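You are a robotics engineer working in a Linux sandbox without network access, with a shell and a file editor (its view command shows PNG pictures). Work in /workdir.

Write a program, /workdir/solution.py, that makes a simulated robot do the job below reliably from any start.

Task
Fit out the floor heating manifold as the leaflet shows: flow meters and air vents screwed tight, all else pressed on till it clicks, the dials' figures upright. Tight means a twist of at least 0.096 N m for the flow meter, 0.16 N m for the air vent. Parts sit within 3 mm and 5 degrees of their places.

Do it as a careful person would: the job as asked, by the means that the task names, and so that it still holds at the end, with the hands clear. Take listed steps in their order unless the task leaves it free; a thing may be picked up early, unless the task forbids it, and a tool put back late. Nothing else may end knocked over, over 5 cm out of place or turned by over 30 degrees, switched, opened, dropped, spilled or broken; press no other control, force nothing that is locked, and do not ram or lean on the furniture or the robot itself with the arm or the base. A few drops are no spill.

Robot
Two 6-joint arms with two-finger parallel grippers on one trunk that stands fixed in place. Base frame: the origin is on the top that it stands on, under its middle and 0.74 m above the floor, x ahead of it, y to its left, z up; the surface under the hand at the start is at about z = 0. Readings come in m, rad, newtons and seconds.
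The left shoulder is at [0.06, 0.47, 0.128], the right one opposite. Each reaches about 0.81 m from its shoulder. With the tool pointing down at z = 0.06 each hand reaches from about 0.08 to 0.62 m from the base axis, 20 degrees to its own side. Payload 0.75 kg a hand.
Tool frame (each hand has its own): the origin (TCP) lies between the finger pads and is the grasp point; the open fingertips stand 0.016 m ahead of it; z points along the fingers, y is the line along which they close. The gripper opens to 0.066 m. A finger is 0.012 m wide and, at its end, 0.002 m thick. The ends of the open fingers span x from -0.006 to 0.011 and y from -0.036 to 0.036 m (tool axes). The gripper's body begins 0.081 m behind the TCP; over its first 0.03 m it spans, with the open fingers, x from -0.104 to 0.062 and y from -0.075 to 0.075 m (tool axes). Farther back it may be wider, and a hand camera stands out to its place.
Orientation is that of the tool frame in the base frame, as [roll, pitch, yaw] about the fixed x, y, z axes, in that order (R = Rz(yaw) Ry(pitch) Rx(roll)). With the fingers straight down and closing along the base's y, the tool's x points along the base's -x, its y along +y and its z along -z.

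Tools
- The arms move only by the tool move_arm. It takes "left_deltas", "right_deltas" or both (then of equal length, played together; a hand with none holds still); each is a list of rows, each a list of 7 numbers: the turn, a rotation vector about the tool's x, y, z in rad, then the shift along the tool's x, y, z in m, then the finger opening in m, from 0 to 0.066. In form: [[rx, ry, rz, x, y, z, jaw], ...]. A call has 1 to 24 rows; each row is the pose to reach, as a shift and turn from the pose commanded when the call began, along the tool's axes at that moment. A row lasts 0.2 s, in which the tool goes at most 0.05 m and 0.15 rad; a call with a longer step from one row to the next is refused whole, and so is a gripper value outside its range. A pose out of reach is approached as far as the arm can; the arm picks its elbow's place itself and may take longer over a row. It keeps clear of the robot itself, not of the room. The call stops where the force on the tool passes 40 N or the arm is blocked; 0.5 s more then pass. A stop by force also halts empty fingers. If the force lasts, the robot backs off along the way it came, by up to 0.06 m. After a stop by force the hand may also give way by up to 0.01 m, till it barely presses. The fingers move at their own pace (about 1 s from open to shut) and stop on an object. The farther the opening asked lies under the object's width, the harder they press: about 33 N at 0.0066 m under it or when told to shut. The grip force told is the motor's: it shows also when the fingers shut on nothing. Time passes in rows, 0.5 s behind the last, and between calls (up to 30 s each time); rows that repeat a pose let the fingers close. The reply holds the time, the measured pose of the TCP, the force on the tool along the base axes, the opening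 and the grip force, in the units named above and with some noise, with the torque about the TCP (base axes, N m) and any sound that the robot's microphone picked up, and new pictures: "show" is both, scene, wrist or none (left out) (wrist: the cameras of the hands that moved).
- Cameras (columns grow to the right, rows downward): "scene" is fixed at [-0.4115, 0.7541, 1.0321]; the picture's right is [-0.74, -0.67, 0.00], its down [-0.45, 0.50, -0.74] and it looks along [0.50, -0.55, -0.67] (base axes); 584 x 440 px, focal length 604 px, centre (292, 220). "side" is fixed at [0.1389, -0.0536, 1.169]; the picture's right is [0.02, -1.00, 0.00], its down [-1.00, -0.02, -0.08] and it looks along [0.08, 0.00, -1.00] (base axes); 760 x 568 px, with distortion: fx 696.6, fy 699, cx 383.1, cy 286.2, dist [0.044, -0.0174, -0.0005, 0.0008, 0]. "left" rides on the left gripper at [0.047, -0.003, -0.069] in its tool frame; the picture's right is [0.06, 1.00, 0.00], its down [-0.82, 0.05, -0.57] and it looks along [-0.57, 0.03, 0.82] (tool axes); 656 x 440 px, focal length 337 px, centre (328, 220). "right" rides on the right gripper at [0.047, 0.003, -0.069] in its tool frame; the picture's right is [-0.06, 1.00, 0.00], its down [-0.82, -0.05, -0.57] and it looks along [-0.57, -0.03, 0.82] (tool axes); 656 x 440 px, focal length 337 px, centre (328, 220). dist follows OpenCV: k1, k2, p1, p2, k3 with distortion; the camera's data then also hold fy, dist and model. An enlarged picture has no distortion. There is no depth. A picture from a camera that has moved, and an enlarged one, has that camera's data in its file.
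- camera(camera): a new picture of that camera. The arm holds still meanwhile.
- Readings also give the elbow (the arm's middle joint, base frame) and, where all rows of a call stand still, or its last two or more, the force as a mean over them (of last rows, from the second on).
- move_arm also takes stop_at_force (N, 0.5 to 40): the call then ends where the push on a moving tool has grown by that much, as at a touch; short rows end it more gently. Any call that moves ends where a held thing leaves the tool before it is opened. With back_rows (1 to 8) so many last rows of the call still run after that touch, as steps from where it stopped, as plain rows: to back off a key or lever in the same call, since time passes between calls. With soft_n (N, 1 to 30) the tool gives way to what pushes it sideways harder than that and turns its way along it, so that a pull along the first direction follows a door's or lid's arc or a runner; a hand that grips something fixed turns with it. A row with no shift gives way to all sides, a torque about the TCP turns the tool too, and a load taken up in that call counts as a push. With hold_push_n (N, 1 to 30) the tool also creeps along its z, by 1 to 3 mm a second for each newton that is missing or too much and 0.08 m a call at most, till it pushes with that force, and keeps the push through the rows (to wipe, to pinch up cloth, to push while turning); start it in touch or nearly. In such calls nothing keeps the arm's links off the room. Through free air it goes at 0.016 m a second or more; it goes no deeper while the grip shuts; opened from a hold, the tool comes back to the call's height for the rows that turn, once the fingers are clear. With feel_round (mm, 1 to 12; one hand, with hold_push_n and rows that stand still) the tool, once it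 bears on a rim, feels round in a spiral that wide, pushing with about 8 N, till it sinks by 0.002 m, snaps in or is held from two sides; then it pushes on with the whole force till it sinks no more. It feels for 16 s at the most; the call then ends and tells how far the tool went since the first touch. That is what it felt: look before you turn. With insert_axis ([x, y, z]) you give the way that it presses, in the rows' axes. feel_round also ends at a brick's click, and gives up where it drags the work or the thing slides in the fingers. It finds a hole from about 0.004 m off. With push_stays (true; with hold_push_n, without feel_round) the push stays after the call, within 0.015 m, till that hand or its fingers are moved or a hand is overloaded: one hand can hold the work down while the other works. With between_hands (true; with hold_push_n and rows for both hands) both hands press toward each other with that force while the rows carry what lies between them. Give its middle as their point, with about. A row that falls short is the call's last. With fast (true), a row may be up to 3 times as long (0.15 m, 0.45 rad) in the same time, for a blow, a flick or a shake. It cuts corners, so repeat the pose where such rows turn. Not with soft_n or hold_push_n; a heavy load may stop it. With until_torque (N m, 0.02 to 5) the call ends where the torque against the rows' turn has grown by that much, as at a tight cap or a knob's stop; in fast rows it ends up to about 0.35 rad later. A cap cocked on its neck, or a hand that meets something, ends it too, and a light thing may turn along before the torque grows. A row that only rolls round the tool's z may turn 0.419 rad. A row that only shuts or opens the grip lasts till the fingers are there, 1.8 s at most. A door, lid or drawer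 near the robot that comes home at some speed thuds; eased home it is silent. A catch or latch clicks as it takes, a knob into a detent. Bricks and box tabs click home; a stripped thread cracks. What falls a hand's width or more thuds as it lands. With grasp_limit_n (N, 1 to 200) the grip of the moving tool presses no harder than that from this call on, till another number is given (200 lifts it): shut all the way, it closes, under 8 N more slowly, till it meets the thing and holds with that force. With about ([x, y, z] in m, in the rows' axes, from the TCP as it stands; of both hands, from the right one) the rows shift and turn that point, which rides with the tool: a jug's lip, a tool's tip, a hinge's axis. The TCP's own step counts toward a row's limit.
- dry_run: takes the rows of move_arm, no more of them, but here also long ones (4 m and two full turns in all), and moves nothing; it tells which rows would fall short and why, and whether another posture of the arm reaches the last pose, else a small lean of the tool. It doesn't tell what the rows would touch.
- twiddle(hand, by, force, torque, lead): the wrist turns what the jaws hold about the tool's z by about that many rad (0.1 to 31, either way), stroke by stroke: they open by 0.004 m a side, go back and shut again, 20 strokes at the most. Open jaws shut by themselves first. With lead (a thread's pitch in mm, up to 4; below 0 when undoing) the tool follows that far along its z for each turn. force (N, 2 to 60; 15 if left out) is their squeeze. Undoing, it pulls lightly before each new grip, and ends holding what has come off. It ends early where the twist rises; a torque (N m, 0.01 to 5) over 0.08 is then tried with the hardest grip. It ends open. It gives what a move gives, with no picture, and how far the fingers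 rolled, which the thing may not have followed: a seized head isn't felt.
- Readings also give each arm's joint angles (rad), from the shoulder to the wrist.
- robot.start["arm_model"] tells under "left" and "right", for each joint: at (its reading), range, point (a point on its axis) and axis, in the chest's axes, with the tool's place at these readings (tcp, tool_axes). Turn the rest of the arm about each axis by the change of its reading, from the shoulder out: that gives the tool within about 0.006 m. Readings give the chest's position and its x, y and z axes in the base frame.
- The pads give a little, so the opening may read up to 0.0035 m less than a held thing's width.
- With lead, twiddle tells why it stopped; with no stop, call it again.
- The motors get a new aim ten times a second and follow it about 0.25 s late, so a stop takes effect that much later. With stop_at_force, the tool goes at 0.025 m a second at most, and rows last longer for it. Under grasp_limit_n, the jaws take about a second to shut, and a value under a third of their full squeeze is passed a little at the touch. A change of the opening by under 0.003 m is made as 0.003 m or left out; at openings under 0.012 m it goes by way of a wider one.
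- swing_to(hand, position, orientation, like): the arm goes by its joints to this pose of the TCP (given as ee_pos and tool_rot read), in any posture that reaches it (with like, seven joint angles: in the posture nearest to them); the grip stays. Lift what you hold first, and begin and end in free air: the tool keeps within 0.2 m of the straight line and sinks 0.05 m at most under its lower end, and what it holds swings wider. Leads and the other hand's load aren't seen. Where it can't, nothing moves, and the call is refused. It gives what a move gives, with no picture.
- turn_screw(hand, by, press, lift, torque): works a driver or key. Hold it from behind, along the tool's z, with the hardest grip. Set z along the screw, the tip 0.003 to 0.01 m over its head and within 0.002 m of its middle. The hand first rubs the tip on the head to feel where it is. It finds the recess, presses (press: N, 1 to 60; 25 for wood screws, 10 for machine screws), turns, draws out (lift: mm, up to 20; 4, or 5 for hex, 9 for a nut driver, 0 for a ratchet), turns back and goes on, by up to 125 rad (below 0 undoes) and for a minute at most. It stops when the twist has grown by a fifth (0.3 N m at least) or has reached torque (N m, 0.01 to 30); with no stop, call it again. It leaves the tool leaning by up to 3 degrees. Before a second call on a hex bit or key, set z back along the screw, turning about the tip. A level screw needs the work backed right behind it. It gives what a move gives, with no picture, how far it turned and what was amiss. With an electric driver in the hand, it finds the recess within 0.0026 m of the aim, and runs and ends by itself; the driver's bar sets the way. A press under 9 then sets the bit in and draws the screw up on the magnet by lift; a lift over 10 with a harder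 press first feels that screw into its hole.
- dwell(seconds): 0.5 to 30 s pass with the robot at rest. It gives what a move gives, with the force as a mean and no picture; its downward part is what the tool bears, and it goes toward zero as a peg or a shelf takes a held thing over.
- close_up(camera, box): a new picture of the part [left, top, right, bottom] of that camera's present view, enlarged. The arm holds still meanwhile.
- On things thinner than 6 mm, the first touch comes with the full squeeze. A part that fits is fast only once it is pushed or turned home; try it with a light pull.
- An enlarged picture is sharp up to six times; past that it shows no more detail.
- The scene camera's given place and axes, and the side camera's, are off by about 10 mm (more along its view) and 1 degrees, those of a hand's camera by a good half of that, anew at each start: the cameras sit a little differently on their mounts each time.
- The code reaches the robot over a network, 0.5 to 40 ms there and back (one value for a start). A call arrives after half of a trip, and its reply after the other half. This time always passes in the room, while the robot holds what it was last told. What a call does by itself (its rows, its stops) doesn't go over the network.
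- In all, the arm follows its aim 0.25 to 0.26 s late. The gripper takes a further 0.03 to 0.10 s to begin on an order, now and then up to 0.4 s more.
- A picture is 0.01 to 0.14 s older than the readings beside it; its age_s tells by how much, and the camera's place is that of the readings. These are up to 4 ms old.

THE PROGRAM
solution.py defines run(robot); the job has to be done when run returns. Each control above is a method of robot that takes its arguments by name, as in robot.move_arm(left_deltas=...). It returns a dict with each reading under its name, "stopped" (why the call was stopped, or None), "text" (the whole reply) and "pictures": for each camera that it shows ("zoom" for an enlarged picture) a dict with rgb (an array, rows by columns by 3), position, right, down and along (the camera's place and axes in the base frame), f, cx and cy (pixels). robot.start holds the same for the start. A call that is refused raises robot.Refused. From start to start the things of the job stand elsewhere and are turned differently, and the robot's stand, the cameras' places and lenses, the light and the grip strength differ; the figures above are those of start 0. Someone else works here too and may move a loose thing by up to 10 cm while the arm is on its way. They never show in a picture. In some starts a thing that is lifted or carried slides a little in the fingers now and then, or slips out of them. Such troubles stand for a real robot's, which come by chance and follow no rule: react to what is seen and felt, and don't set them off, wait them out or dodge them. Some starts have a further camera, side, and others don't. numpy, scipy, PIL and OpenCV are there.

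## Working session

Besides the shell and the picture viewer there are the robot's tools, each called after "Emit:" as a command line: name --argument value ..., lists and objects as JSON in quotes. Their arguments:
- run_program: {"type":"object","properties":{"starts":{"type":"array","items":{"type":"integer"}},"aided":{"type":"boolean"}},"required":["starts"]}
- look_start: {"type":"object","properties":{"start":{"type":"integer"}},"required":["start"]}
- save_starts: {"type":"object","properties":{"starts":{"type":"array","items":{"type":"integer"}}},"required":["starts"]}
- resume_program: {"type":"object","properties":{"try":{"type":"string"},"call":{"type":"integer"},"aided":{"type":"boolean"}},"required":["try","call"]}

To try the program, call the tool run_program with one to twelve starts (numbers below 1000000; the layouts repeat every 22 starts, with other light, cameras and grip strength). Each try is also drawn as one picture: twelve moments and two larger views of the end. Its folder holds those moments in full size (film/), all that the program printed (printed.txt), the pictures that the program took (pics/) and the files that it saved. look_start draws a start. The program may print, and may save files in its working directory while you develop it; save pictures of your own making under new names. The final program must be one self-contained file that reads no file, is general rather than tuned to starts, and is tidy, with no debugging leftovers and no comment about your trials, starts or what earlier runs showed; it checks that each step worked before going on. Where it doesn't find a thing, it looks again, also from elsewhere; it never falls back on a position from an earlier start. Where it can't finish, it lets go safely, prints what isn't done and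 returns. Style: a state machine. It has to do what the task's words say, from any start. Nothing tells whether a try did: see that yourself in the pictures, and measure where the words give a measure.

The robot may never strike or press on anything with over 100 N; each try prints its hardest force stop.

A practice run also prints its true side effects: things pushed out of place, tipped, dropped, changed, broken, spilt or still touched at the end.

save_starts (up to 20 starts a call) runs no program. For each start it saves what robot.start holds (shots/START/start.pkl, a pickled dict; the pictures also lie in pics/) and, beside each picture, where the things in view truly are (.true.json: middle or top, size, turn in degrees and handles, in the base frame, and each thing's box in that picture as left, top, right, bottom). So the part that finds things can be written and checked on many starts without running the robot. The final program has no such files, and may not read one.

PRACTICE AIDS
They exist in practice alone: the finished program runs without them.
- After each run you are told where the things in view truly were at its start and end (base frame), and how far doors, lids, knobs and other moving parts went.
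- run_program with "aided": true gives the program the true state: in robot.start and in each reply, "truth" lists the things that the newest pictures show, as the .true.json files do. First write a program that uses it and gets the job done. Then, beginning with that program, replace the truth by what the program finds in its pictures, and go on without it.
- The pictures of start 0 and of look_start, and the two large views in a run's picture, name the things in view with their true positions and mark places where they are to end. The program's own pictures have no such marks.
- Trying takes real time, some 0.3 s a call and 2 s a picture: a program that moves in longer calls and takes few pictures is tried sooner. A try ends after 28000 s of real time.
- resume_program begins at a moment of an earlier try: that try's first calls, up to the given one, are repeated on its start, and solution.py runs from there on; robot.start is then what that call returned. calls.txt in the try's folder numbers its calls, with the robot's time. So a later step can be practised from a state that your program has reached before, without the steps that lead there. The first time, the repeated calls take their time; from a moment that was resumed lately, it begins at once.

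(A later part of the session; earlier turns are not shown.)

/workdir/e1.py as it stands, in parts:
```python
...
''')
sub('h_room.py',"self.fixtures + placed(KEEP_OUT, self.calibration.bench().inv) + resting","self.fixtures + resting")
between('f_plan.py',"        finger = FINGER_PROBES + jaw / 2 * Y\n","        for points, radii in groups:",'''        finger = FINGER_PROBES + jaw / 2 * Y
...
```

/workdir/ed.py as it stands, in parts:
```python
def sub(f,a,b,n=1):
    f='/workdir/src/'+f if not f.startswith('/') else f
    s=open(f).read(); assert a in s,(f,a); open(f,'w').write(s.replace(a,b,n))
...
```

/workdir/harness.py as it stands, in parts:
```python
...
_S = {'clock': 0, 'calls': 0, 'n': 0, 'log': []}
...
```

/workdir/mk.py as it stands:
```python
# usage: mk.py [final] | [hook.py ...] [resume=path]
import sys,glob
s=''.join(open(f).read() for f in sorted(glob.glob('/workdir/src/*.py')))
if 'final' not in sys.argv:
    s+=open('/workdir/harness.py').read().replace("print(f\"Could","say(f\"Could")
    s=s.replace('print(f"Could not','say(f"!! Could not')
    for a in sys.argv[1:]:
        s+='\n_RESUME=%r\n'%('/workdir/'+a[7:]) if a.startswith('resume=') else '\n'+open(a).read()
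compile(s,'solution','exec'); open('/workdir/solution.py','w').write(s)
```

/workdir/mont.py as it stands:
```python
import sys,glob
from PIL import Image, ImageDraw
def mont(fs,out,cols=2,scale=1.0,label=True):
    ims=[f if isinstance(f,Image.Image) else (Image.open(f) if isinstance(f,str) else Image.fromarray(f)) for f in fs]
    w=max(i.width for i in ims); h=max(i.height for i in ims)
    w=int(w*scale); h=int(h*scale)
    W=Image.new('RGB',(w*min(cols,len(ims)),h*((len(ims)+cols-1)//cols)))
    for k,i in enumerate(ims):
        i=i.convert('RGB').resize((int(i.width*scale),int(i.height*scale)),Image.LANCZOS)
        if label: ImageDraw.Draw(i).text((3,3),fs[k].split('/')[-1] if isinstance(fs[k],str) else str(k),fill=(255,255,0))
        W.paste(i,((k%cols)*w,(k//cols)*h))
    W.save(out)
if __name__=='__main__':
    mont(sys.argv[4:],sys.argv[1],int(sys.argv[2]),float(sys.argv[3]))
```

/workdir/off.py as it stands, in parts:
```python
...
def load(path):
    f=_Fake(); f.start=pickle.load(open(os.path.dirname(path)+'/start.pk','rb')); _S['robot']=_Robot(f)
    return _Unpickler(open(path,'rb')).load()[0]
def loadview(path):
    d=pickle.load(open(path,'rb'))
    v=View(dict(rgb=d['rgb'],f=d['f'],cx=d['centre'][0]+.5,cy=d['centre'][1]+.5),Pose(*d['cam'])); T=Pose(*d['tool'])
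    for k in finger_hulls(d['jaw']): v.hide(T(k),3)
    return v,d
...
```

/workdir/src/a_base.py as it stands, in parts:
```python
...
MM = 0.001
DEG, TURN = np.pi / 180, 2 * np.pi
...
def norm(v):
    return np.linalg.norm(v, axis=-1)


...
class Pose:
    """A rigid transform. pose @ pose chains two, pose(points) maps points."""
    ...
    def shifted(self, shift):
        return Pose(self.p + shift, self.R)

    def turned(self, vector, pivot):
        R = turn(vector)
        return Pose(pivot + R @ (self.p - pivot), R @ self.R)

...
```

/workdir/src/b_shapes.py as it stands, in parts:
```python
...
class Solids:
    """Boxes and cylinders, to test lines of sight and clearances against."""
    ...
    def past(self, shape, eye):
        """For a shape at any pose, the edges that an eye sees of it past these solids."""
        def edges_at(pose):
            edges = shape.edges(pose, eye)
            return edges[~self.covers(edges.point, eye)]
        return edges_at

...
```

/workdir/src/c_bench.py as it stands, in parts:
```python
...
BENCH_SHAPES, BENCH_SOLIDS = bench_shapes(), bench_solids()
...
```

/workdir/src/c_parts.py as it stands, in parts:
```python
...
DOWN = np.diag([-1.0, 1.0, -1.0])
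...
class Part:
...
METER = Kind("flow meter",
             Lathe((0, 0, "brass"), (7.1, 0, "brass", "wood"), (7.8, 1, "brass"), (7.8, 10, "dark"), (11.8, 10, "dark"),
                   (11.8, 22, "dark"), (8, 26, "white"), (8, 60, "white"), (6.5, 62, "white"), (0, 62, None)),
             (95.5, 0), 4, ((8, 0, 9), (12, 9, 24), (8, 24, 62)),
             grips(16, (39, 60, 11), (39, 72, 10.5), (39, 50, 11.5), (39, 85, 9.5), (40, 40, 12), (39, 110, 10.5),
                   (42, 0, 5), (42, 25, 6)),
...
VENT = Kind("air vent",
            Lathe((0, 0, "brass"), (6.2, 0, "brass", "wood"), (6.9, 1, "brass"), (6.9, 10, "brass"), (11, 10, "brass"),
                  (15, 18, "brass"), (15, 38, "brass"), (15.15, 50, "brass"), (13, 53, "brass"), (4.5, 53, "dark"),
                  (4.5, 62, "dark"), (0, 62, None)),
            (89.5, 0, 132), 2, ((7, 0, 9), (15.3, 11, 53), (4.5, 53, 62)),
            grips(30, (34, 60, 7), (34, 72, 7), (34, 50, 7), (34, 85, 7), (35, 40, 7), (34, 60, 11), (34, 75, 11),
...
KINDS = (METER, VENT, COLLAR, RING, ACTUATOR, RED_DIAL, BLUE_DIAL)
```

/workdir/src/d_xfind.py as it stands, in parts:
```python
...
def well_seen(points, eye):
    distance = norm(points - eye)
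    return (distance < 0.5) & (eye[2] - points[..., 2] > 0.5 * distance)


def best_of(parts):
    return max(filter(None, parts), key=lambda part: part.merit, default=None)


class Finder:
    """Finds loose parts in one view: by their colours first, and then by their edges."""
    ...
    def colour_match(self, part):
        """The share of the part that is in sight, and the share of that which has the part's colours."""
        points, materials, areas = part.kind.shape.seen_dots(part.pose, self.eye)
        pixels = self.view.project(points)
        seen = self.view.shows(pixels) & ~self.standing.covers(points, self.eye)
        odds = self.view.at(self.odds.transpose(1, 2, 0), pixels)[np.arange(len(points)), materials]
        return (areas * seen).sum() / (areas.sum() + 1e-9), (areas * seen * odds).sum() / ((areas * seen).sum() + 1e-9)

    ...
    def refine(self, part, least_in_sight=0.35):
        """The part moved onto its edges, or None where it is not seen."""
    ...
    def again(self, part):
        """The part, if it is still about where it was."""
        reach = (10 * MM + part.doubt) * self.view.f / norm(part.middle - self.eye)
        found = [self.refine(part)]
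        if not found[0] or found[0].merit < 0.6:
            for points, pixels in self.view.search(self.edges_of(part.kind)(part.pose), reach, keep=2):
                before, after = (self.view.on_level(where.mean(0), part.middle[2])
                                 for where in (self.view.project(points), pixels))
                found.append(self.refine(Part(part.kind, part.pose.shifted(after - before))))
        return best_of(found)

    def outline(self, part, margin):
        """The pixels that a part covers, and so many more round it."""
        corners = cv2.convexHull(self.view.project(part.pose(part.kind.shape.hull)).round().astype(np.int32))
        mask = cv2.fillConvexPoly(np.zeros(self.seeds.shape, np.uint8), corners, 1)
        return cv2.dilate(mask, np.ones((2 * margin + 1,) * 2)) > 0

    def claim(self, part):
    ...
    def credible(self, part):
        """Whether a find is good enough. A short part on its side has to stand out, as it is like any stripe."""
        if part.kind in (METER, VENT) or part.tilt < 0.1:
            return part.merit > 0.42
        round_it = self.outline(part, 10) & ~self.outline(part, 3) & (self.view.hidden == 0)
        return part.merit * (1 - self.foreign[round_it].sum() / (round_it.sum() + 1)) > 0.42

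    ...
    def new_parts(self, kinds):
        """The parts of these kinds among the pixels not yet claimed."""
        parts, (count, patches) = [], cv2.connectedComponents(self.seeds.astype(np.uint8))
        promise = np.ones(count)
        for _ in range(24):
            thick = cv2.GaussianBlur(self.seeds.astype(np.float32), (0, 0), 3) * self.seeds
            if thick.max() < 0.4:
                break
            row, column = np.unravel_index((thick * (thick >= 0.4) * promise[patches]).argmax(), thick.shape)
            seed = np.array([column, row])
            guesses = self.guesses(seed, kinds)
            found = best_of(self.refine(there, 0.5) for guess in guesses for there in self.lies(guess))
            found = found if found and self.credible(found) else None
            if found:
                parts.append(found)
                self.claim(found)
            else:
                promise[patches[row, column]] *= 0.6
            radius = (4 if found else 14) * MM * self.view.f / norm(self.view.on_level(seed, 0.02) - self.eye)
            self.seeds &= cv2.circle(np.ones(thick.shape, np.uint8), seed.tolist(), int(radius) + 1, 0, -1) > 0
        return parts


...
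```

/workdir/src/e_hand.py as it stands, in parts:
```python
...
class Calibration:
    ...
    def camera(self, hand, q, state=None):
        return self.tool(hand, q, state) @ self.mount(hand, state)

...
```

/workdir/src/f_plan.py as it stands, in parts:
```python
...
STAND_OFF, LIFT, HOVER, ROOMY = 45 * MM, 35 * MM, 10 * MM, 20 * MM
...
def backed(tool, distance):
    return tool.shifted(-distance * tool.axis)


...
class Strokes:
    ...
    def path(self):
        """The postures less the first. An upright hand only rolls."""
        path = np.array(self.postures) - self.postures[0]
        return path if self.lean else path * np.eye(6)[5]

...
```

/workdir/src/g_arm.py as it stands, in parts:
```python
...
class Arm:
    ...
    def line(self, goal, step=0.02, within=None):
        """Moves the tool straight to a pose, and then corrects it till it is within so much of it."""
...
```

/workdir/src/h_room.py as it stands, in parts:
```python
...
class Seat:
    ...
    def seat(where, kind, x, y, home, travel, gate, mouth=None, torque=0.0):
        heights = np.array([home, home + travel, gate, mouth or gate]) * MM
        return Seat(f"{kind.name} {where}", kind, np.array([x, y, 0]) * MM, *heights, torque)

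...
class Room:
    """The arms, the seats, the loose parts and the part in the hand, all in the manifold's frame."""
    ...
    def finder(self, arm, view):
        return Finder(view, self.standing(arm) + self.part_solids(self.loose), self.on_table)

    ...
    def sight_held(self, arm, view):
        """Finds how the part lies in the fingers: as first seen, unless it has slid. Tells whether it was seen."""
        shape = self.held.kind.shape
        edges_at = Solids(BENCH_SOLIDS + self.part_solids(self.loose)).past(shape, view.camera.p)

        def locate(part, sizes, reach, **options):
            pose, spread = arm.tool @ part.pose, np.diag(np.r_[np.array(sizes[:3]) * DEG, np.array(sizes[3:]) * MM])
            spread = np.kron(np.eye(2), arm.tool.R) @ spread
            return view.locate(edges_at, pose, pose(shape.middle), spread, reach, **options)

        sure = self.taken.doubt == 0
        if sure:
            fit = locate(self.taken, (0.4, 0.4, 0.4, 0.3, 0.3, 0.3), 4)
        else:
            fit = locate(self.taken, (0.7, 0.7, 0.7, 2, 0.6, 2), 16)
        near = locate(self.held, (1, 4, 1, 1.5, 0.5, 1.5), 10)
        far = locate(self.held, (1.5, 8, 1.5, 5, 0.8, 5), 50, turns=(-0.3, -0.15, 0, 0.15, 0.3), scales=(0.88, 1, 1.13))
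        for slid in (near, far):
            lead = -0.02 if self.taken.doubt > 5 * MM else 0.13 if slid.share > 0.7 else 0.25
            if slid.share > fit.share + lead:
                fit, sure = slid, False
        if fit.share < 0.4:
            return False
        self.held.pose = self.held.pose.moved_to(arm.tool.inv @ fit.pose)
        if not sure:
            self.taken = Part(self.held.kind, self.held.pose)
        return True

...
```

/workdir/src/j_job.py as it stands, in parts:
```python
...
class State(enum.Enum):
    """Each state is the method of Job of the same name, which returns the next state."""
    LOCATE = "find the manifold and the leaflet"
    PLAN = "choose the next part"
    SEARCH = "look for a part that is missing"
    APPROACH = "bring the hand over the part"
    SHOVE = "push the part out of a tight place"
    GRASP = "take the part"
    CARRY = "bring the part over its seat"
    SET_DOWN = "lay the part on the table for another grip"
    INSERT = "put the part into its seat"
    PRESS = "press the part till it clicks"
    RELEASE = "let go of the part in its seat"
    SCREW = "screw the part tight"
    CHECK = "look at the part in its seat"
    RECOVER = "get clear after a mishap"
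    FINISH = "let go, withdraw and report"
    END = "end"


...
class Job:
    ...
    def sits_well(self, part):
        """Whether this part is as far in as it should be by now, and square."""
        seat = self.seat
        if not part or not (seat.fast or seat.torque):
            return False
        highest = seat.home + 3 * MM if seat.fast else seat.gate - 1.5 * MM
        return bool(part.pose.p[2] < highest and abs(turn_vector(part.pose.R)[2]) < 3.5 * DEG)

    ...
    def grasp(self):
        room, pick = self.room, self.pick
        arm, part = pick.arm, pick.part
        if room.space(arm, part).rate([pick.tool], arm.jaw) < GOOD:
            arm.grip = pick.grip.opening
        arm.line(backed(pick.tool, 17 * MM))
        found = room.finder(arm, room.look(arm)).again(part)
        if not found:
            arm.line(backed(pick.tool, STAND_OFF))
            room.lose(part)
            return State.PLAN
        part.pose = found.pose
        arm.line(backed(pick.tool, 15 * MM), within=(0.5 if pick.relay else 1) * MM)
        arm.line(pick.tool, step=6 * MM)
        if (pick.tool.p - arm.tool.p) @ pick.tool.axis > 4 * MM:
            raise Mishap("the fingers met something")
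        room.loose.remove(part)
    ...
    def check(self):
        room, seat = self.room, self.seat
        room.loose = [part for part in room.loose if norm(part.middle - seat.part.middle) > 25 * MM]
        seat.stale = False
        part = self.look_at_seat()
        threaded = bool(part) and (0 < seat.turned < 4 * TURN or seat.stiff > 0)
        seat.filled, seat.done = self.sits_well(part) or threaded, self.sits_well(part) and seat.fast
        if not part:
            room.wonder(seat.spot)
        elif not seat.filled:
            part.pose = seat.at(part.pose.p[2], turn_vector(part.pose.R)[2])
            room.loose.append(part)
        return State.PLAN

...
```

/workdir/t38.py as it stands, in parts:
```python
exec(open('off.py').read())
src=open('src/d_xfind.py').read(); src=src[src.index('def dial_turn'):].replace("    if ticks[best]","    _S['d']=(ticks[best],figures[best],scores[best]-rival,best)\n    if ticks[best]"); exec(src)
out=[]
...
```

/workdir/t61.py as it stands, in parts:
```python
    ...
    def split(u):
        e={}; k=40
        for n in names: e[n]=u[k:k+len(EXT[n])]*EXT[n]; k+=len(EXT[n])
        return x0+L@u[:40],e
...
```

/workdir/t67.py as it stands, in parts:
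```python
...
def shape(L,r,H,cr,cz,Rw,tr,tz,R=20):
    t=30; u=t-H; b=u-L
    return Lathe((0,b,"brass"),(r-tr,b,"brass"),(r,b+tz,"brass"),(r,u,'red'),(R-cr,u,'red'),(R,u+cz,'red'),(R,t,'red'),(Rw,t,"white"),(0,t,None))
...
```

```bash
cd /workdir && P=runs/044_start1027/pics; python3 mont.py v/a.png 3 0.8 $P/007_right.png $P/011_right.png $P/014_right.png $P/020_left.png $P/024_left.png $P/027_left.png $P/886_right.png $P/889_right.png $P/895_right.png $P/911_right.png $P/914_right.png $P/917_right.png
```

```text
(no output)
```

View /workdir/v/a.png

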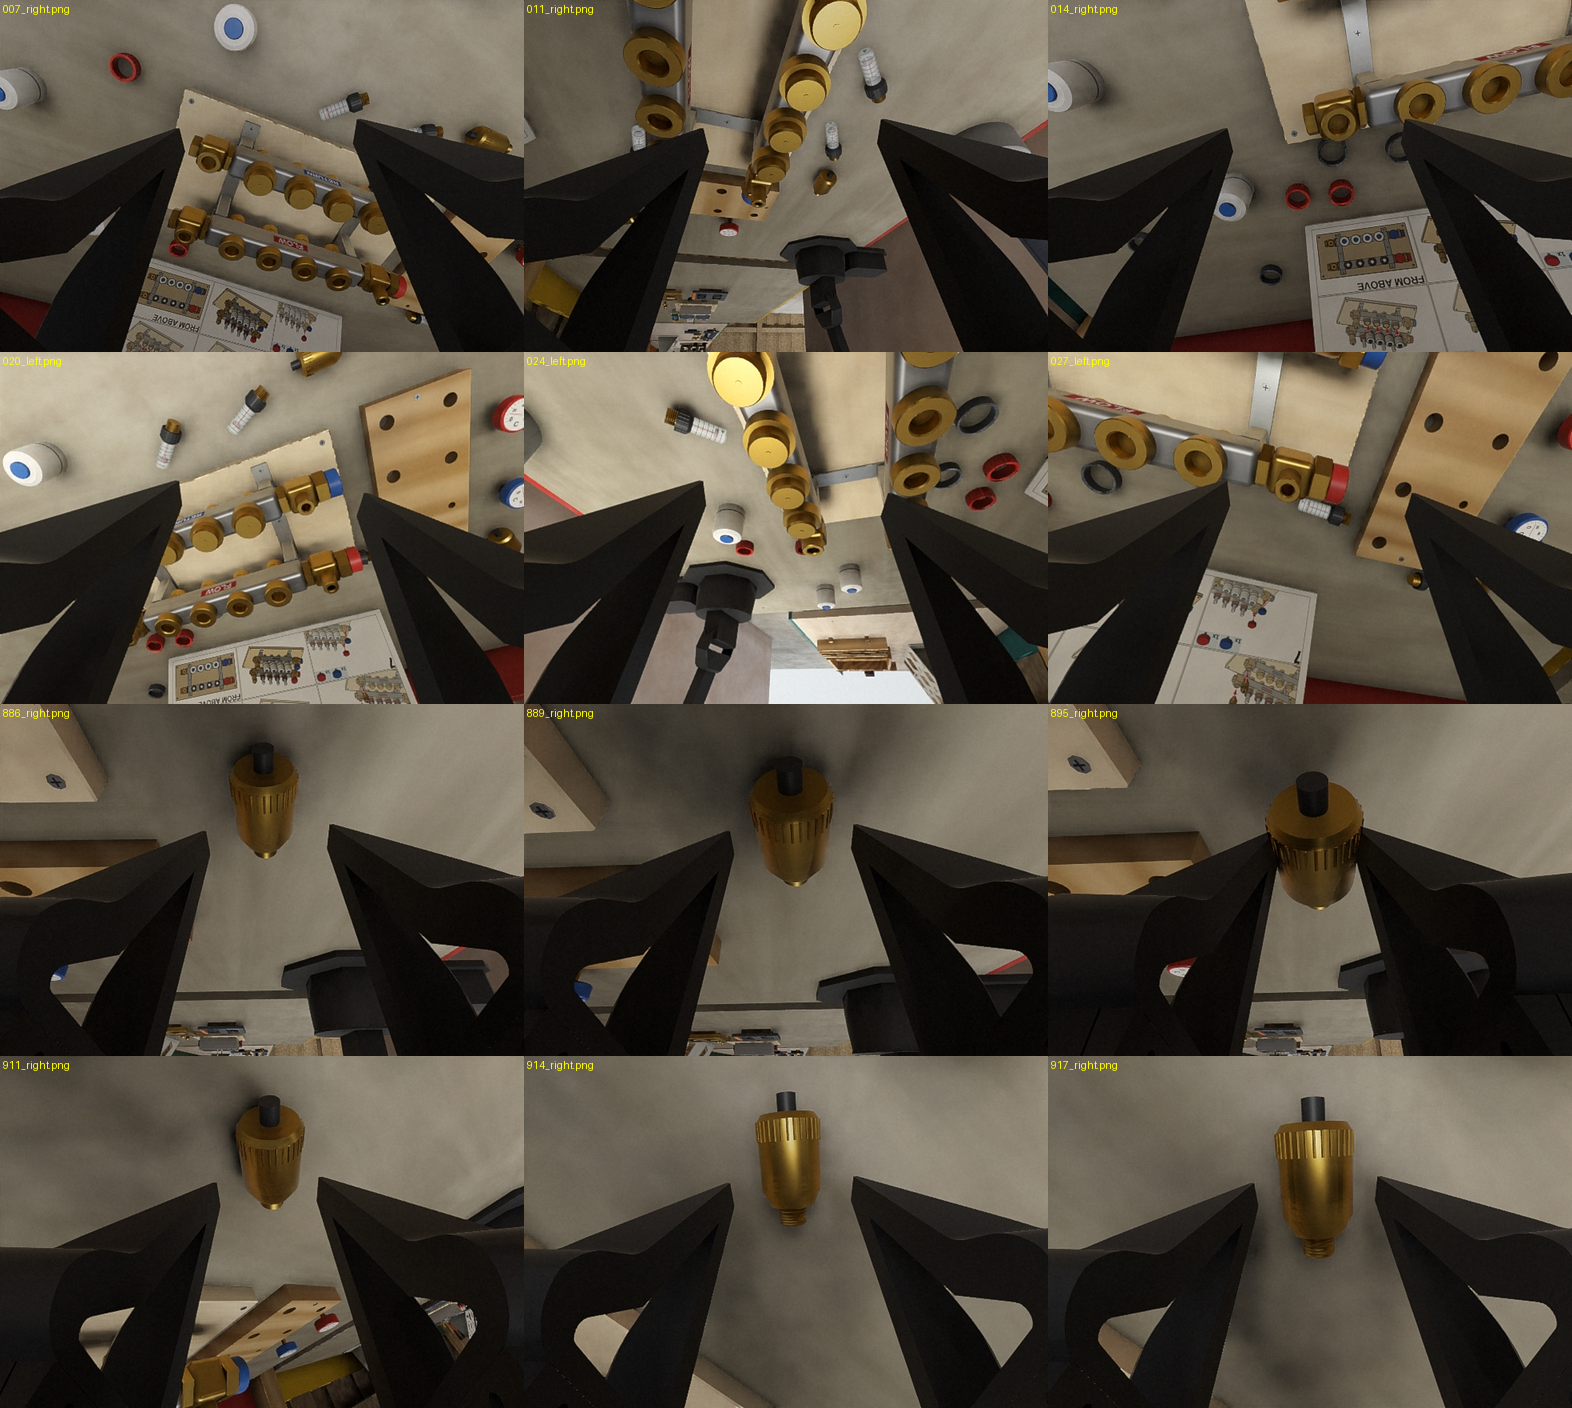

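```bash
cd /workdir && cat off.py; cat t_vent.py | head -60; cat src/a_base.py | sed -n 1,115p; for r in runs/0{3[0-9],4[0-9]}_start*; do n=$(ls $r/v*.pk 2>/dev/null | wc -l); [ $n -gt 0 ] && echo -n "$(basename $r):$n "; done; nproc
```

```text
# offline: load a job checkpoint with the present source
import glob as _g, pickle, time, json, sys, os
exec(compile(''.join(open(f).read() for f in sorted(_g.glob('/workdir/'+os.environ.get('SRC','src')+'/*.py')))+open('/workdir/harness.py').read(),'all_src','exec'))
from mont import mont
def say(*a): print(*a)
class _Fake:
    Refused=KeyError
def load(path):
    f=_Fake(); f.start=pickle.load(open(os.path.dirname(path)+'/start.pk','rb')); _S['robot']=_Robot(f)
    return _Unpickler(open(path,'rb')).load()[0]
def loadview(path):
    d=pickle.load(open(path,'rb'))
    v=View(dict(rgb=d['rgb'],f=d['f'],cx=d['centre'][0]+.5,cy=d['centre'][1]+.5),Pose(*d['cam'])); T=Pose(*d['tool'])
    for k in finger_hulls(d['jaw']): v.hide(T(k),3)
    return v,d
COL={'dark':(255,0,255),'red':(0,255,0),'blue':(255,255,0),'brass':(0,255,255),'white':(255,0,0),'wood':(0,0,255),'bright':(255,0,0)}
def draw(v,E,s=1,im=None):
    if im is None: im=cv2.resize(v.rgb,None,fx=s,fy=s,interpolation=cv2.INTER_CUBIC)
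    E,px,n=v.trace(E)
    for p,m in zip(px,E.material): cv2.circle(im,tuple(((p+.5)*s*16-8).round().astype(int).tolist()),14,COL.get(MATERIALS[m],(255,128,0)),-1,cv2.LINE_AA,4)
    return im
exec(open('off.py').read())
import multiprocessing as mp
def say(*a): pass
def one(d):
    out={}; js=sorted(_g.glob(d+'/j*.pk'))
    if not os.path.exists(d+'/start.pk'): return out
    for f in sorted(_g.glob(d+'/o*_scan.jpg')):
        n=int(f[-13:-9]); j=[x for x in js if int(x[-7:-3])<n]
        if not j: continue
        job=load(j[-1]); v,dd=loadview(d+'/v%04d.pk'%n); room=job.room
        if all(s.filled for s in room.seats if s.kind is VENT): continue
        room.calibration.state[:4]=dd['bench']; room.leaflet=Pose(*dd['leaflet']) if dd['state']!='LOCATE' else room.leaflet
        arm=next(a for a in room.arms if a.hand==dd['hand'])
        out[d,n]=[(p.kind.name,(p.middle*1e3).round().tolist(),round(p.tilt/DEG),round(p.merit,2)) for p in room.finder(arm,v).new_parts(KINDS) if p.kind is VENT]
    return out
ds=sorted(_g.glob('runs/04[01]_*'))+sorted(_g.glob('runs/034_*'))
with mp.Pool(2) as p: R={k:v for o in p.map(one,ds,1) for k,v in o.items()}
pickle.dump(R,open('t_vent_%s.pk'%os.environ.get('SRC','src'),'wb')); print(len(R))
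"""Fits out a floor heating manifold: flow meters, locking collars, air vents, adapter rings, actuators and dials.

The hand cameras do all the seeing. Every picture that shows the manifold corrects what is known of the arms'
errors, and the loose parts are found by their colours and outlines. The job itself is a state machine (State
and Job, at the end), which takes the parts one at a time, in the leaflet's order, and checks each in its seat.
"""
import collections
import contextlib
import dataclasses
import enum
import functools
import itertools
import math
import re
from dataclasses import dataclass

import cv2
import numpy as np
from scipy.spatial.transform import Rotation

cv2.setNumThreads(1)

MM = 0.001
DEG, TURN = np.pi / 180, 2 * np.pi
X, Y, Z = np.eye(3)


# ---------------------------------------------------------------- geometry

def norm(v):
    return np.linalg.norm(v, axis=-1)


def unit(v):
    return v / np.maximum(norm(v), 1e-12)[..., None]


def turn(vector):
    return cv2.Rodrigues(np.asarray(vector, float))[0]


def about_y(angle):
    c, s = math.cos(angle), math.sin(angle)
    return np.array([[c, 0, s], [0, 1, 0], [-s, 0, c]])


def about_z(angle):
    c, s = math.cos(angle), math.sin(angle)
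    return np.array([[c, -s, 0], [s, c, 0], [0, 0, 1]])


def turn_vector(matrix):
    return Rotation.from_matrix(matrix).as_rotvec()


def angle_between(a, b):
    return np.arccos(np.clip(unit(a) @ unit(b), -1, 1))


def turn_onto(a, b):
    """The shortest turn that takes direction a to direction b."""
    axis = np.cross(a, b)
    if norm(axis) < 1e-9:
        axis = np.cross(a, X if abs(a[0]) < 0.9 else Y)
    return turn(unit(axis) * angle_between(a, b))


def heading(angle):
    return np.array([np.cos(angle), np.sin(angle), 0.0])


def wrap(angle):
    return (angle + np.pi) % (2 * np.pi) - np.pi


class Pose:
    """A rigid transform. pose @ pose chains two, pose(points) maps points."""

    def __init__(self, p=(0, 0, 0), R=None):
        self.p = np.array(p, float)
        self.R = np.eye(3) if R is None else R

    def __matmul__(self, other):
        return Pose(self(other.p), self.R @ other.R)

    def __call__(self, points):
        return np.asarray(points) @ self.R.T + self.p

    @property
    def inv(self):
        return Pose(-self.p @ self.R, self.R.T)

    @property
    def axis(self):
        return self.R[:, 2]

    def shifted(self, shift):
        return Pose(self.p + shift, self.R)

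    def turned(self, vector, pivot):
        R = turn(vector)
        return Pose(pivot + R @ (self.p - pivot), R @ self.R)

    def moved_to(self, other):
        """The other pose's place and axis, with as little turn about that axis as can be."""
        return Pose(other.p, turn_onto(self.axis, other.axis) @ self.R)

    def twisted(self, twist, pivot):
        return self.turned(twist[:3], pivot).shifted(twist[3:])

    def twist_to(self, other):
        return np.r_[turn_vector(other.R @ self.R.T), other.p - self.p]

    def toward(self, other, share):
        return self.twisted(self.twist_to(other) * share, self.p)
030_start2:6 030_start8:7 032_start10:66 032_start3:56 032_start4:64 032_start8:20 033_start8:1 034_start0:148 034_start1:78 034_start10:158 034_start11:142 034_start2:133 034_start3:174 034_start4:137 034_start5:115 034_start6:119 034_start7:112 034_start8:125 034_start9:149 040_start1003:135 040_start1008:148 041_start1003:265 041_start1008:211 043_start1012:191 043_start1017:210 043_start1022:263 043_start1023:181 2
```

```bash
cd /workdir && cat src/i_choose.py; cat ed.py
```

```text
# ---------------------------------------------------------------- choosing grips

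def best_spin(rate, spins=SPINS, floor=BEARABLE):
    """The best rating and its spin. rate(spin, floor) may give up once it is under the floor."""
    best = (floor, None)
    for spin in spins:
        if (score := rate(spin, best[0])) > best[0]:
            best = (score, spin)
    return best


@dataclass
class Pick:
    arm: Arm
    part: Part
    grip: Grip
    spin: float
    score: float
    relay: bool = False       # whether the part is to be laid down and taken anew
    shove: np.ndarray = None  # how far the fingers are to move along the table, if they only push the part

    @property
    def tool(self):
        return self.grip.tool(self.part.pose, self.spin)


class Chooser:
    """Chooses arms, parts, grips and seats for one kind of part, in the room as it is now."""

    def __init__(self, room, kind, spoilt=(), floor=BEARABLE, gone=None):
        """spoilt: picks that have failed. floor: the rating that a pick must pass. gone: a part to think away."""
        self.room, self.kind, self.spoilt, self.floor = room, kind, spoilt, floor
        self.seats = [seat for seat in room.seats if seat.kind is kind and not seat.filled]
        self.space = functools.cache(lambda arm, *without: room.space(arm, gone, *without))
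        self.seat_for = functools.cache(self.seat_for)

    def rate_visit(self, arm, part, tool, grip, floor):
        """How good this pose of the tool is for taking a loose part or laying it down."""
        if tool.axis[2] > -0.45:
            return -math.inf
        return self.space(arm, part).rate([tool, backed(tool, STAND_OFF), tool.shifted(LIFT * Z)], grip.opening, floor)

    def blame(self, arm, tool):
        """What is taken off the rating of a pose for the failures at it."""
        return 1.5 * MM * sum(pick.arm is arm and norm(pick.tool.p - tool.p) < 0.01
                              and norm(pick.tool.twist_to(tool)[:3]) < 0.4 for pick in self.spoilt)

    def rate_pick(self, arm, part, grip, spin, floor):
        tool = grip.tool(part.pose, spin)
        return self.rate_visit(arm, part, tool, grip, floor) - self.blame(arm, tool)

    def rate_put(self, arm, seat, grip, spin, floor):
        tools = [grip.tool(seat.at(height), spin) for height in (seat.home, seat.mouth + HOVER)]
        blame = MM * (2.5 * self.room.setbacks[arm, grip] + seat.tries - min(other.tries for other in self.seats))
        return self.space(arm).rate([*tools, backed(tools[0], STAND_OFF)], grip.opening, floor + blame) - blame

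    def seat_for(self, arm, grip, spins=tuple(SPINS)):
        """The rating, spin and seat for a part in this grip. Far seats come first, as near parts would bar the way."""
        home = self.room.calibration.bench().inv(shoulder(arm.hand))
        best = (BEARABLE, None, None)
        for seat in sorted(self.seats, key=lambda seat: seat.tries - norm(seat.spot - home)):
            score, spin = best_spin(functools.partial(self.rate_put, arm, seat, grip), spins)
            if score > best[0]:
                best = (score, spin, seat)
            if best[0] > GOOD:
                break
        return best

    def candidates(self, parts, grips):
        pairs = [(arm, part) for arm in self.room.arms for part in parts]
        bench = self.room.calibration.bench()
        distance = {pair: norm(bench(pair[1].middle) - shoulder(pair[0].hand)) for pair in pairs}
        return [(*pair, grip) for grip in grips for pair in sorted(pairs, key=distance.get) if distance[pair] < 0.8]

    def direct(self, parts):
        """The best pick from which a part goes straight to a seat, or None."""
        best = None
        for arm, part, grip in self.candidates(parts, self.kind.grips):
            def rate(spin, floor):
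                score = self.rate_pick(arm, part, grip, spin, floor)
                if part.read and score > floor:
                    return min(score, self.seat_for(arm, grip, (spin,))[0])
                return score

            if self.seat_for(arm, grip)[0] > max(best.score if best else self.floor, BEARABLE):
                score, spin = best_spin(rate, floor=self.floor)
                score = min(score, self.seat_for(arm, grip)[0])
                if score > (best.score + 0.5 * MM if best else self.floor):
                    best = Pick(arm, part, grip, spin, score)
                if score > GOOD:
                    break
        return best

    def by_way_of_table(self, parts, grips):
        """The best pick from which a part can be laid down where a direct pick gets it, or None."""
        picks = []
        for arm, part, grip in self.candidates(parts, grips):
            score, spin = best_spin(functools.partial(self.rate_pick, arm, part, grip), floor=self.floor)
            if spin is not None:
                picks.append(Pick(arm, part, grip, spin, score, relay=True))
            if sum(pick.score > GOOD for pick in picks) >= 4:
                break
        picks.sort(key=lambda pick: -min(pick.score, GOOD))
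        return next((pick for pick in picks[:8] if self.stage(pick.arm, pick.grip, pick.part)), None)

    def best_pick(self, parts):
        best = self.direct(parts)
        for grips in (self.kind.grips, self.kind.rough):
            if not best or best.score < 0.5 * MM:
                relay = self.by_way_of_table(parts, grips)
                best = relay if relay and (not best or relay.score > best.score + 1.5 * MM) else best
        return best

    def shoves(self, part, way):
        """The ways in which the fingertips can get behind a part and push it this far."""
        ahead, skin = unit(way), part.pose(part.kind.shape.hull) - part.middle
        behind = np.r_[part.middle[:2], part.lowest] + ((skin @ ahead).min() - 14 * MM) * ahead
        travel = way + 8 * MM * ahead
        for aside, (arm, _, fingers) in itertools.product((0, 5 * MM, -5 * MM), self.candidates([part], FINGERTIPS)):
            spot = Pose(behind + aside * np.cross(Z, ahead))

            def rate(spin, floor):
                tool = fingers.tool(spot, spin)
                score = self.rate_visit(arm, None, tool, fingers, max(floor, 0)) - self.blame(arm, tool)
                stops = [tool.shifted(share * travel) for share in (0.2, 0.4, 0.6, 0.8, 1)]
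                return score if score <= max(floor, 0) else min(score, self.space(arm, part).rate(
                    [*stops, backed(stops[-1], STAND_OFF)], fingers.opening, floor))

            score, spin = best_spin(rate, SPINS[::3])
            if score > 0:
                yield Pick(arm, part, Grip(part.pose.inv @ fingers.tool(spot, spin), 0), 0, score, shove=travel)

    def best_shove(self, part, floor):
        """The shortest push that gets a part to a good grip, else the push to the best grip over the floor, or None."""
        others = Solids(self.room.fixtures + self.room.part_solids([part]))
        skin, afterwards = part.pose(part.kind.shape.dots[0][::3]), Chooser(self.room, self.kind, gone=part)
        least, bearings, best = min(others.gaps(skin).min(), 0) - 2 * MM, list(SPINS[::3]), None
        for distance in (0.04, 0.07, 0.1, 0.13, 0.17):
            for bearing in bearings.copy():
                way = distance * heading(bearing)
                there = dataclasses.replace(part, pose=part.pose.shifted(way))
                swept = np.concatenate([skin + share * way for share in np.linspace(0, 1, 12)])
                free = self.room.on_table(there.middle) and others.gaps(swept).min() > least
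                if not free or not (pick := next(self.shoves(part, way), None)):
                    bearings.remove(bearing)
                elif (onward := afterwards.best_pick([there])) and onward.score > floor:
                    best, floor = pick, onward.score
                    if floor > GOOD:
                        return best
        return best

    def choose(self):
        parts = sorted((part for part in self.room.loose if part.kind is self.kind), key=lambda part: -part.merit)
        parts = [part for part in parts if part.on_seat] or parts[:len(parts) + self.room.missing(self.kind)]
        best = self.best_pick(parts)
        score = best.score if best else self.floor
        if score < -1.5 * MM:
            shoves = (self.best_shove(part, score + 2.5 * MM) for part in parts if not part.on_seat)
            return next(filter(None, shoves), best)
        return best

    def free_spots(self, *without):
        """Open places on the table, those that both arms reach best first."""
        cells = self.room.cells[self.room.on_table(self.room.cells)]
        gaps = Solids(self.room.fixtures + self.room.part_solids(without)).gaps(cells).min(0)
        base = self.room.calibration.bench()(cells)
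        cost = np.max([norm(base - shoulder(hand)) for hand in HANDS], 0) - 2 * np.minimum(gaps, 0.07)
        spots = []
        for k in np.argsort(cost):
            if gaps[k] > 0.04 and base[k, 0] > 0.05 and all(norm(cells[k] - spot) > 0.06 for spot in spots):
                spots.append(cells[k])
                yield cells[k]

    def stagings(self, arm, grip, part=None):
        """Ways to lay down a part in this grip: as the part lying there and the tool's pose."""
        tilts, read = [tilt for tilt in self.kind.rests if tilt <= 100], (part or self.room.held).read
        for spot in itertools.islice(self.free_spots(part), 30):
            for tilt, lift in itertools.product(tilts, (1 * MM, 6 * MM)):
                for bearing in np.arange(0, 360, 45 if tilt else 360) * DEG:
                    laid = self.kind.at_rest(spot, tilt, bearing)
                    tool_at = functools.partial(grip.tool, laid.pose.shifted(lift * Z))
                    score, spin = best_spin(lambda spin, floor: self.rate_visit(arm, part, tool_at(spin), grip, floor))
                    if score > 0:
                        yield Part(self.kind, laid.pose @ Pose(R=about_z(spin)), read=read), tool_at(spin)

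    def stage(self, arm, grip, part=None):
        """The first of these from which a direct pick gets the part, or None."""
        for count, (laid, tool) in enumerate(itertools.islice(self.stagings(arm, grip, part), 24)):
            onward = self.direct([laid])
            if onward and onward.score > (GOOD if count < 8 else 0):
                return laid, tool
        return None
def sub(f,a,b,n=1):
    f='/workdir/src/'+f if not f.startswith('/') else f
    s=open(f).read(); assert a in s,(f,a); open(f,'w').write(s.replace(a,b,n))
def between(f,a,b,new):
    f='/workdir/src/'+f if not f.startswith('/') else f
    s=open(f).read(); i=s.index(a); j=s.index(b,i+1) if b else len(s); open(f,'w').write(s[:i]+new+s[j:])
```

```bash
cd /workdir && cat > t_flip.py <<'P'
exec(open('off.py').read())
import multiprocessing as mp
def say(*a): pass
def rev(part):
    return dataclasses.replace(part, pose=part.pose.turned(np.pi*Z, part.middle))
def one(d):
    out=[]; js=sorted(_g.glob(d+'/j*.pk'))
    if not os.path.exists(d+'/start.pk'): return out
    for f in sorted(_g.glob(d+'/v*.pk')):
        n=int(f[-7:-3]); j=[x for x in js if int(x[-7:-3])<n]
        if not j: continue
        v,dd=loadview(f)
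        if dd['state'] not in ('APPROACH','GRASP','SET_DOWN','SEARCH','CARRY'): continue
        job=load(j[-1]); room=job.room
        room.calibration.state[:4]=dd['bench']; room.leaflet=Pose(*dd['leaflet'])
        arm=next(a for a in room.arms if a.hand==dd['hand'])
        K={k.name:k for k in KINDS}
        if dd['held'] and K[dd['held'][0]] in (VENT,METER):
            kind=K[dd['held'][0]]; T=Pose(*dd['tool']); H=Pose(*dd['held'][1:]); shape=kind.shape
            edges_at = Solids(BENCH_SOLIDS).past(shape, v.camera.p)
            def locate(H, sizes, reach, **o):
                pose, spread = T @ H, np.diag(np.r_[np.array(sizes[:3]) * DEG, np.array(sizes[3:]) * MM])
                spread = np.kron(np.eye(2), T.R) @ spread
                return v.locate(edges_at, pose, pose(shape.middle), spread, reach, **o)
            a=locate(H,(0.7,0.7,0.7,2,0.6,2),16); b=locate(H.turned(np.pi*Y,H(shape.middle)),(0.7,0.7,0.7,2,0.6,2),16)
            out.append(('held',kind.name,d,n,dd['state'],a.share,b.share,0,0))
        elif not dd['held']:
            fd=room.finder(arm,v)
            for name,p,R,doubt in dd['loose']:
                if K[name] not in (VENT,METER): continue
                part=Part(K[name],Pose(p,R),doubt)
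                s=fd.colour_match(part)[0]*well_seen(part.middle,fd.eye)
                if s<=0.35 or part.tilt<1: continue
                a=fd.again(part)
                if not a: continue
                b=fd.refine(rev(a))
                out.append(('loose',name,d,n,dd['state'],a.merit,b.merit if b else 0,norm(part.middle-fd.eye),s))
    return out
ds=sorted(_g.glob('runs/04[013]_*'))+sorted(_g.glob('runs/034_*'))
with mp.Pool(2) as p: R=[x for o in p.map(one,ds,1) for x in o]
pickle.dump(R,open('t_flip.pk','wb')); print(len(R))
P
time python3 t_flip.py && python3 - <<'P'
import pickle,numpy as np
R=pickle.load(open('/workdir/t_flip.pk','rb'))
for w in ('held','loose'):
  for k in ('air vent','flow meter'):
    r=[x for x in R if x[0]==w and x[1]==k]; a=np.array([x[5:] for x in r])
    print(w,k,len(r),'right',np.percentile(a[:,0],[0,5,50,95]).round(2),'flipped',np.percentile(a[:,1],[5,50,95,100]).round(2),'diff',np.percentile(a[:,0]-a[:,1],[0,2,5,25,50]).round(2))
    for x in sorted(r,key=lambda x:x[5]-x[6])[:12]: print('    ',x[2][5:],x[3],x[4],np.round(x[5:],2))
P
```

```text
335
held air vent 42 right [0.62 0.64 0.77 0.92] flipped [0.29 0.39 0.68 0.91] diff [-0.01  0.01  0.04  0.29  0.35]
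     043_start1023 612 GRASP [0.83 0.84 0.   0.  ]
     043_start1023 616 SET_DOWN [0.92 0.91 0.   0.  ]
     041_start1003 1081 GRASP [0.64 0.6  0.   0.  ]
     041_start1003 1084 SET_DOWN [0.75 0.69 0.   0.  ]
     043_start1022 1021 CARRY [0.73 0.54 0.   0.  ]
     043_start1012 687 SET_DOWN [0.75 0.53 0.   0.  ]
     043_start1023 636 GRASP [0.63 0.38 0.   0.  ]
     043_start1023 895 SET_DOWN [0.72 0.46 0.   0.  ]
     041_start1003 898 CARRY [0.68 0.41 0.   0.  ]
     043_start1017 1296 CARRY [0.72 0.43 0.   0.  ]
     043_start1017 1143 CARRY [0.72 0.44 0.   0.  ]
     043_start1023 640 CARRY [0.75 0.45 0.   0.  ]
held flow meter 98 right [0.27 0.64 0.88 0.98] flipped [0.22 0.34 0.49 0.87] diff [-0.    0.02  0.19  0.4   0.53]
     043_start1012 286 GRASP [0.81 0.82 0.   0.  ]
     041_start1003 249 GRASP [0.37 0.37 0.   0.  ]
     043_start1012 290 SET_DOWN [0.89 0.87 0.   0.  ]
     043_start1022 209 CARRY [0.27 0.23 0.   0.  ]
     040_start1008 343 SET_DOWN [0.34 0.27 0.   0.  ]
     043_start1022 228 SET_DOWN [0.37 0.15 0.   0.  ]
     043_start1022 444 CARRY [0.64 0.39 0.   0.  ]
     043_start1017 533 CARRY [0.68 0.42 0.   0.  ]
     043_start1022 122 CARRY [0.62 0.34 0.   0.  ]
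     043_start1023 359 GRASP [0.76 0.48 0.   0.  ]
     040_start1003 38 CARRY [0.72 0.44 0.   0.  ]
     043_start1023 387 CARRY [0.67 0.36 0.   0.  ]
loose air vent 86 right [0.33 0.51 0.74 0.89] flipped [0.   0.35 0.56 0.84] diff [-0.34 -0.11 -0.05  0.32  0.47]
     043_start1017 945 SEARCH [0.5  0.84 0.4  0.95]
     043_start1017 882 SEARCH [0.61 0.74 0.47 0.93]
     043_start1017 935 SEARCH [0.61 0.72 0.36 0.93]
     043_start1017 1045 SEARCH [0.54 0.64 0.37 0.78]
     043_start1017 688 APPROACH [0.39 0.47 0.17 0.81]
     041_start1003 1072 GRASP [0.33 0.3  0.09 0.64]
     043_start1022 979 APPROACH [0.65 0.45 0.13 1.  ]
     043_start1017 935 SEARCH [0.6  0.39 0.41 0.58]
     043_start1022 635 APPROACH [0.62 0.39 0.22 1.  ]
     043_start1017 971 SEARCH [0.56 0.32 0.4  0.54]
     043_start1022 1008 APPROACH [0.67 0.43 0.12 1.  ]
     043_start1023 346 SEARCH [0.63 0.39 0.44 0.88]
loose flow meter 109 right [0.3  0.67 0.9  0.96] flipped [0. 0. 0. 0.] diff [0.3  0.6  0.67 0.85 0.9 ]
     040_start1008 291 SET_DOWN [0.3  0.   0.12 0.63]
     043_start1023 28 GRASP [0.51 0.   0.11 0.41]
     040_start1008 321 APPROACH [0.6  0.   0.13 1.  ]
     040_start1008 183 SET_DOWN [0.61 0.   0.14 1.  ]
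     043_start1017 605 APPROACH [0.61 0.   0.14 1.  ]
     043_start1023 211 SET_DOWN [0.67 0.   0.12 0.79]
     043_start1012 279 GRASP [0.68 0.   0.11 1.  ]
     040_start1008 271 GRASP [0.71 0.   0.1  0.73]
     043_start1017 517 APPROACH [0.72 0.   0.14 1.  ]
     043_start1017 520 GRASP [0.72 0.   0.11 1.  ]
     043_start1012 276 APPROACH [0.73 0.   0.14 1.  ]
     041_start1008 280 GRASP [0.73 0.   0.09 0.7 ]
real	0m31.459s
user	0m57.527s
sys	0m1.995s
```

```bash
cd /workdir && python3 - <<'P'
from ed import sub
sub('d_xfind.py','''                found.append(self.refine(Part(part.kind, part.pose.shifted(after - before))))
        return best_of(found)
''','''                found.append(self.refine(Part(part.kind, part.pose.shifted(after - before))))
        return best_of([*found, self.end_for_end(best_of(found) or part)])

    def end_for_end(self, part):
        """A vent on its side looks much the same both ways round. Gives it as it fits the other way, or None."""
        if part and part.kind is VENT and part.tilt > 1:
            return self.refine(Part(VENT, part.pose.turned(np.pi * Z, part.middle)), 0.5)
        return None
''')
sub('d_xfind.py','''            found = found if found and self.credible(found) else None
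            if found:
''','''            found = best_of((found, self.end_for_end(found)))
            found = found if found and self.credible(found) else None
            if found:
''')
sub('h_room.py','''        if fit.share < 0.4:
            return False
        self.held.pose''','''        if self.held.kind is VENT and not sure:
            upturned = locate(Part(VENT, self.held.pose @ Pose(shape.top * Z, DOWN)), (1, 2, 1, 2, 0.6, 2), 16)
            fit = upturned if upturned.share > fit.share + 0.1 else fit
        if fit.share < 0.4:
            return False
        self.held.pose''')
sub('j_job.py','''        if not found:
            arm.line(backed(pick.tool, STAND_OFF))''','''        if not found or found.pose.axis @ part.pose.axis < 0:
            arm.line(backed(pick.tool, STAND_OFF))''')
sub('j_job.py','''        seat.filled, seat.done = self.sits_well(part) or threaded, self.sits_well(part) and seat.fast
''','''        seat.filled, seat.done = self.sits_well(part) or threaded, self.sits_well(part) and seat.fast
        if seat.turned > 9 * TURN and not seat.stiff:  # it does not take the thread, and has to come out again
            seat.filled, seat.turned = False, 0.0
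''')
P
grep -c ' SCREW' runs/04[013]*/dev.txt runs/034*/dev.txt; cat h_doubt.py h_order.py; sed -n 1,60p src/f_plan.py
```

```text
runs/040_start1003/dev.txt:4
runs/040_start1008/dev.txt:4
runs/041_start1003/dev.txt:6
runs/041_start1008/dev.txt:6
runs/043_start1012/dev.txt:6
runs/043_start1017/dev.txt:6
runs/043_start1022/dev.txt:6
runs/043_start1023/dev.txt:6
runs/034_start0/dev.txt:6
runs/034_start1/dev.txt:5
runs/034_start10/dev.txt:6
runs/034_start11/dev.txt:6
runs/034_start2/dev.txt:6
runs/034_start3/dev.txt:6
runs/034_start4/dev.txt:7
runs/034_start5/dev.txt:6
runs/034_start6/dev.txt:6
runs/034_start7/dev.txt:5
runs/034_start8/dev.txt:6
runs/034_start9/dev.txt:6
# exercise the re-check paths: blind the first few sightings of some seats
_blind = {'locking collar 3': 4, 'flow meter 2': 4, 'adapter ring 2': 4, 'valve actuator 3': 4, 'air vent on the flow bar': 2, 'red dial on the flow bar': 4}
_true_seated = Room.sight_seated
def _fake_seated(s, arm, view, seat):
    r = _true_seated(s, arm, view, seat)
    if seat.name == 'flow meter 4' and seat.fast and _S.setdefault('m4', 0) < 4:
        _S['m4'] += 1; say('    BLIND'); return None
    if _blind.get(seat.name, 0) > 0:
        _blind[seat.name] -= 1; say('    BLIND'); return None
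    return r
Room.sight_seated = _fake_seated
_START=int(_os.getcwd().split('start')[-1])
_ORD={0:'survey',1:(VENT,),2:DIALS,3:(RING,ACTUATOR),4:None}[_START//22%5]
def _HOOK(job,state,nxt):
    room=job.room
    if state is State.LOCATE and _ORD=='survey' and nxt is State.PLAN:
        for k in range(14):
            if not any(room.missing(kind)>0 for kind in KINDS): break
            if room.interest.sum()<15: room.wonder()
            v=room.next_vantage()
            if v: room.scan(v[0],job.look_from(*v))
        with open('world.pk','wb') as f: _Pickler(f).dump((job,nxt,_S['calls']))
        return State.END
    if state is State.LOCATE:
        if _ORD: job.room.seats=[s for s in job.room.seats if s.kind in _ORD]
        else: job.room.seats=[s for s in job.room.seats if s.kind is METER][1:3]+[s for s in job.room.seats if s.kind is COLLAR][1:3]
        if _ORD and RING in _ORD: job.room.seats=[job.room.seats[i] for i in (0,3,4,7)]
    if job.mishaps>3 or _S['clock']>450 or job.searches>8: return State.END
    return nxt


# ---------------------------------------------------------------- keeping clear

def skin(x0, x1, y0, y1, z0, z1, step=16):
    """Points about a step apart on the faces of a box, from sizes in mm."""
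    axes = [np.linspace(a, b, 2 + int((b - a) / step)) for a, b in ((x0, x1), (y0, y1), (z0, z1))]
    points = np.stack(np.meshgrid(*axes), -1).reshape(-1, 3)
    return points[((points == (x0, y0, z0)) | (points == (x1, y1, z1))).any(1)] * MM


def finger_probes():
    """Points on the finger at +y when the grip is shut, and the room that each of them needs."""
    sections = np.array([[-68, -20, 22, 6, 27], [-52, -26, 31, 5.5, 27], [-30, -17, 20, 3.5, 20.3],
                         [0, -8, 13, 0.5, 7.2], [15.5, -5, 10, 0, 2.3]])
    points = []
    for z in (15.5, 11, 6, 0, -7, -15, -24, -34, -44, -54, -66):
        x0, x1, y0, y1 = (np.interp(z, sections[:, 0], column) for column in sections[:, 1:].T)
        points += [(x, y, z) for x in np.linspace(x0, x1, 4) for y in (y0, y1)]
    points = np.array(points) * MM
    return points, np.clip(-points[:, 2] * 0.05, 0, 3 * MM)


FINGER_PROBES, FINGER_ROOM = finger_probes()
BODY_PROBES = np.concatenate([skin(-22, 25, -76, 76, -102, -75), skin(26, 63, -10, 10, -98, -71),
                              skin(-125, -62, -25, 25, -138, -92, 22), skin(-55, -30, -20, 20, -110, -86, 30)])


AMPLE, GOOD, BEARABLE, LAST_RESORT = 6 * MM, 2 * MM, -4 * MM, -9 * MM  # ratings of a pose
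STAND_OFF, LIFT, HOVER, ROOMY = 45 * MM, 35 * MM, 10 * MM, 20 * MM
JOINT_WEIGHTS = np.array([1, 1, 1, 0.4, 0.4, 0.3])
LOWEST_JOINTS = JOINT_RANGE[0] + (0, 0, 0.5, 0, 0, 0)  # the elbow stays well bent
SPINS = np.arange(36) * 10 * DEG


def backed(tool, distance):
    return tool.shifted(-distance * tool.axis)


@dataclass
class Strokes:
    """The poses and postures, one of the spins apart, through which a hand turns a screwed part."""
    arm: "Arm"
    tools: tuple
    postures: tuple
    lean: float

    @property
    def angle(self):
        return max(0, len(self.tools) - 1) * SPINS[1]

    @property
    def value(self):
        return self.angle / (1 + 0.6 * abs(self.lean) * self.angle)

    @property
    def path(self):
        """The postures less the first. An upright hand only rolls."""
        path = np.array(self.postures) - self.postures[0]
        return path if self.lean else path * np.eye(6)[5]
```

```bash
cd /workdir && cat > h_flip.py <<'P'
# vents only; some starts are given a vent that is read end for end
_START=int(_os.getcwd().split('start')[-1])
_MODE={1027:None,1017:None,1028:'table',1031:'table',1029:'seat',1030:'seat'}[_START]
_S['sab']=_MODE
def _flip(p):
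    return p and dataclasses.replace(p, pose=p.pose.turned(np.pi*Z, p.middle))
_true_again, _true_new, _true_held = Finder.again, Finder.new_parts, Room.sight_held
def _again(s, part):
    if _S['sab'] and part.kind is VENT and part.tilt > 1:
        return _flip(_true_again(s, _flip(part)))
    return _true_again(s, part)
def _new(s, kinds):
    return [_flip(p) if _S['sab'] and p.kind is VENT and p.tilt > 1 else p for p in _true_new(s, kinds)]
def _fheld(s, arm, view):
    if _S['sab'] == 'seat': say('    BLIND held'); return True
    r = _true_held(s, arm, view)
    if _S['sab'] == 'table': _S['sab'] = None; say('    SABOTAGE OFF')
    return r
Finder.again, Finder.new_parts, Room.sight_held = _again, _new, _fheld
def _HOOK(job,state,nxt):
    if state is State.LOCATE: job.room.seats=[s for s in job.room.seats if s.kind is VENT]
    if state is State.RELEASE and _S['sab']: _S['sab']=None; say('    SABOTAGE OFF')
    if job.mishaps>6 or _S['clock']>1200: return State.END
    return nxt
P
python3 mk.py h_flip.py
```

```text
(no output)
```

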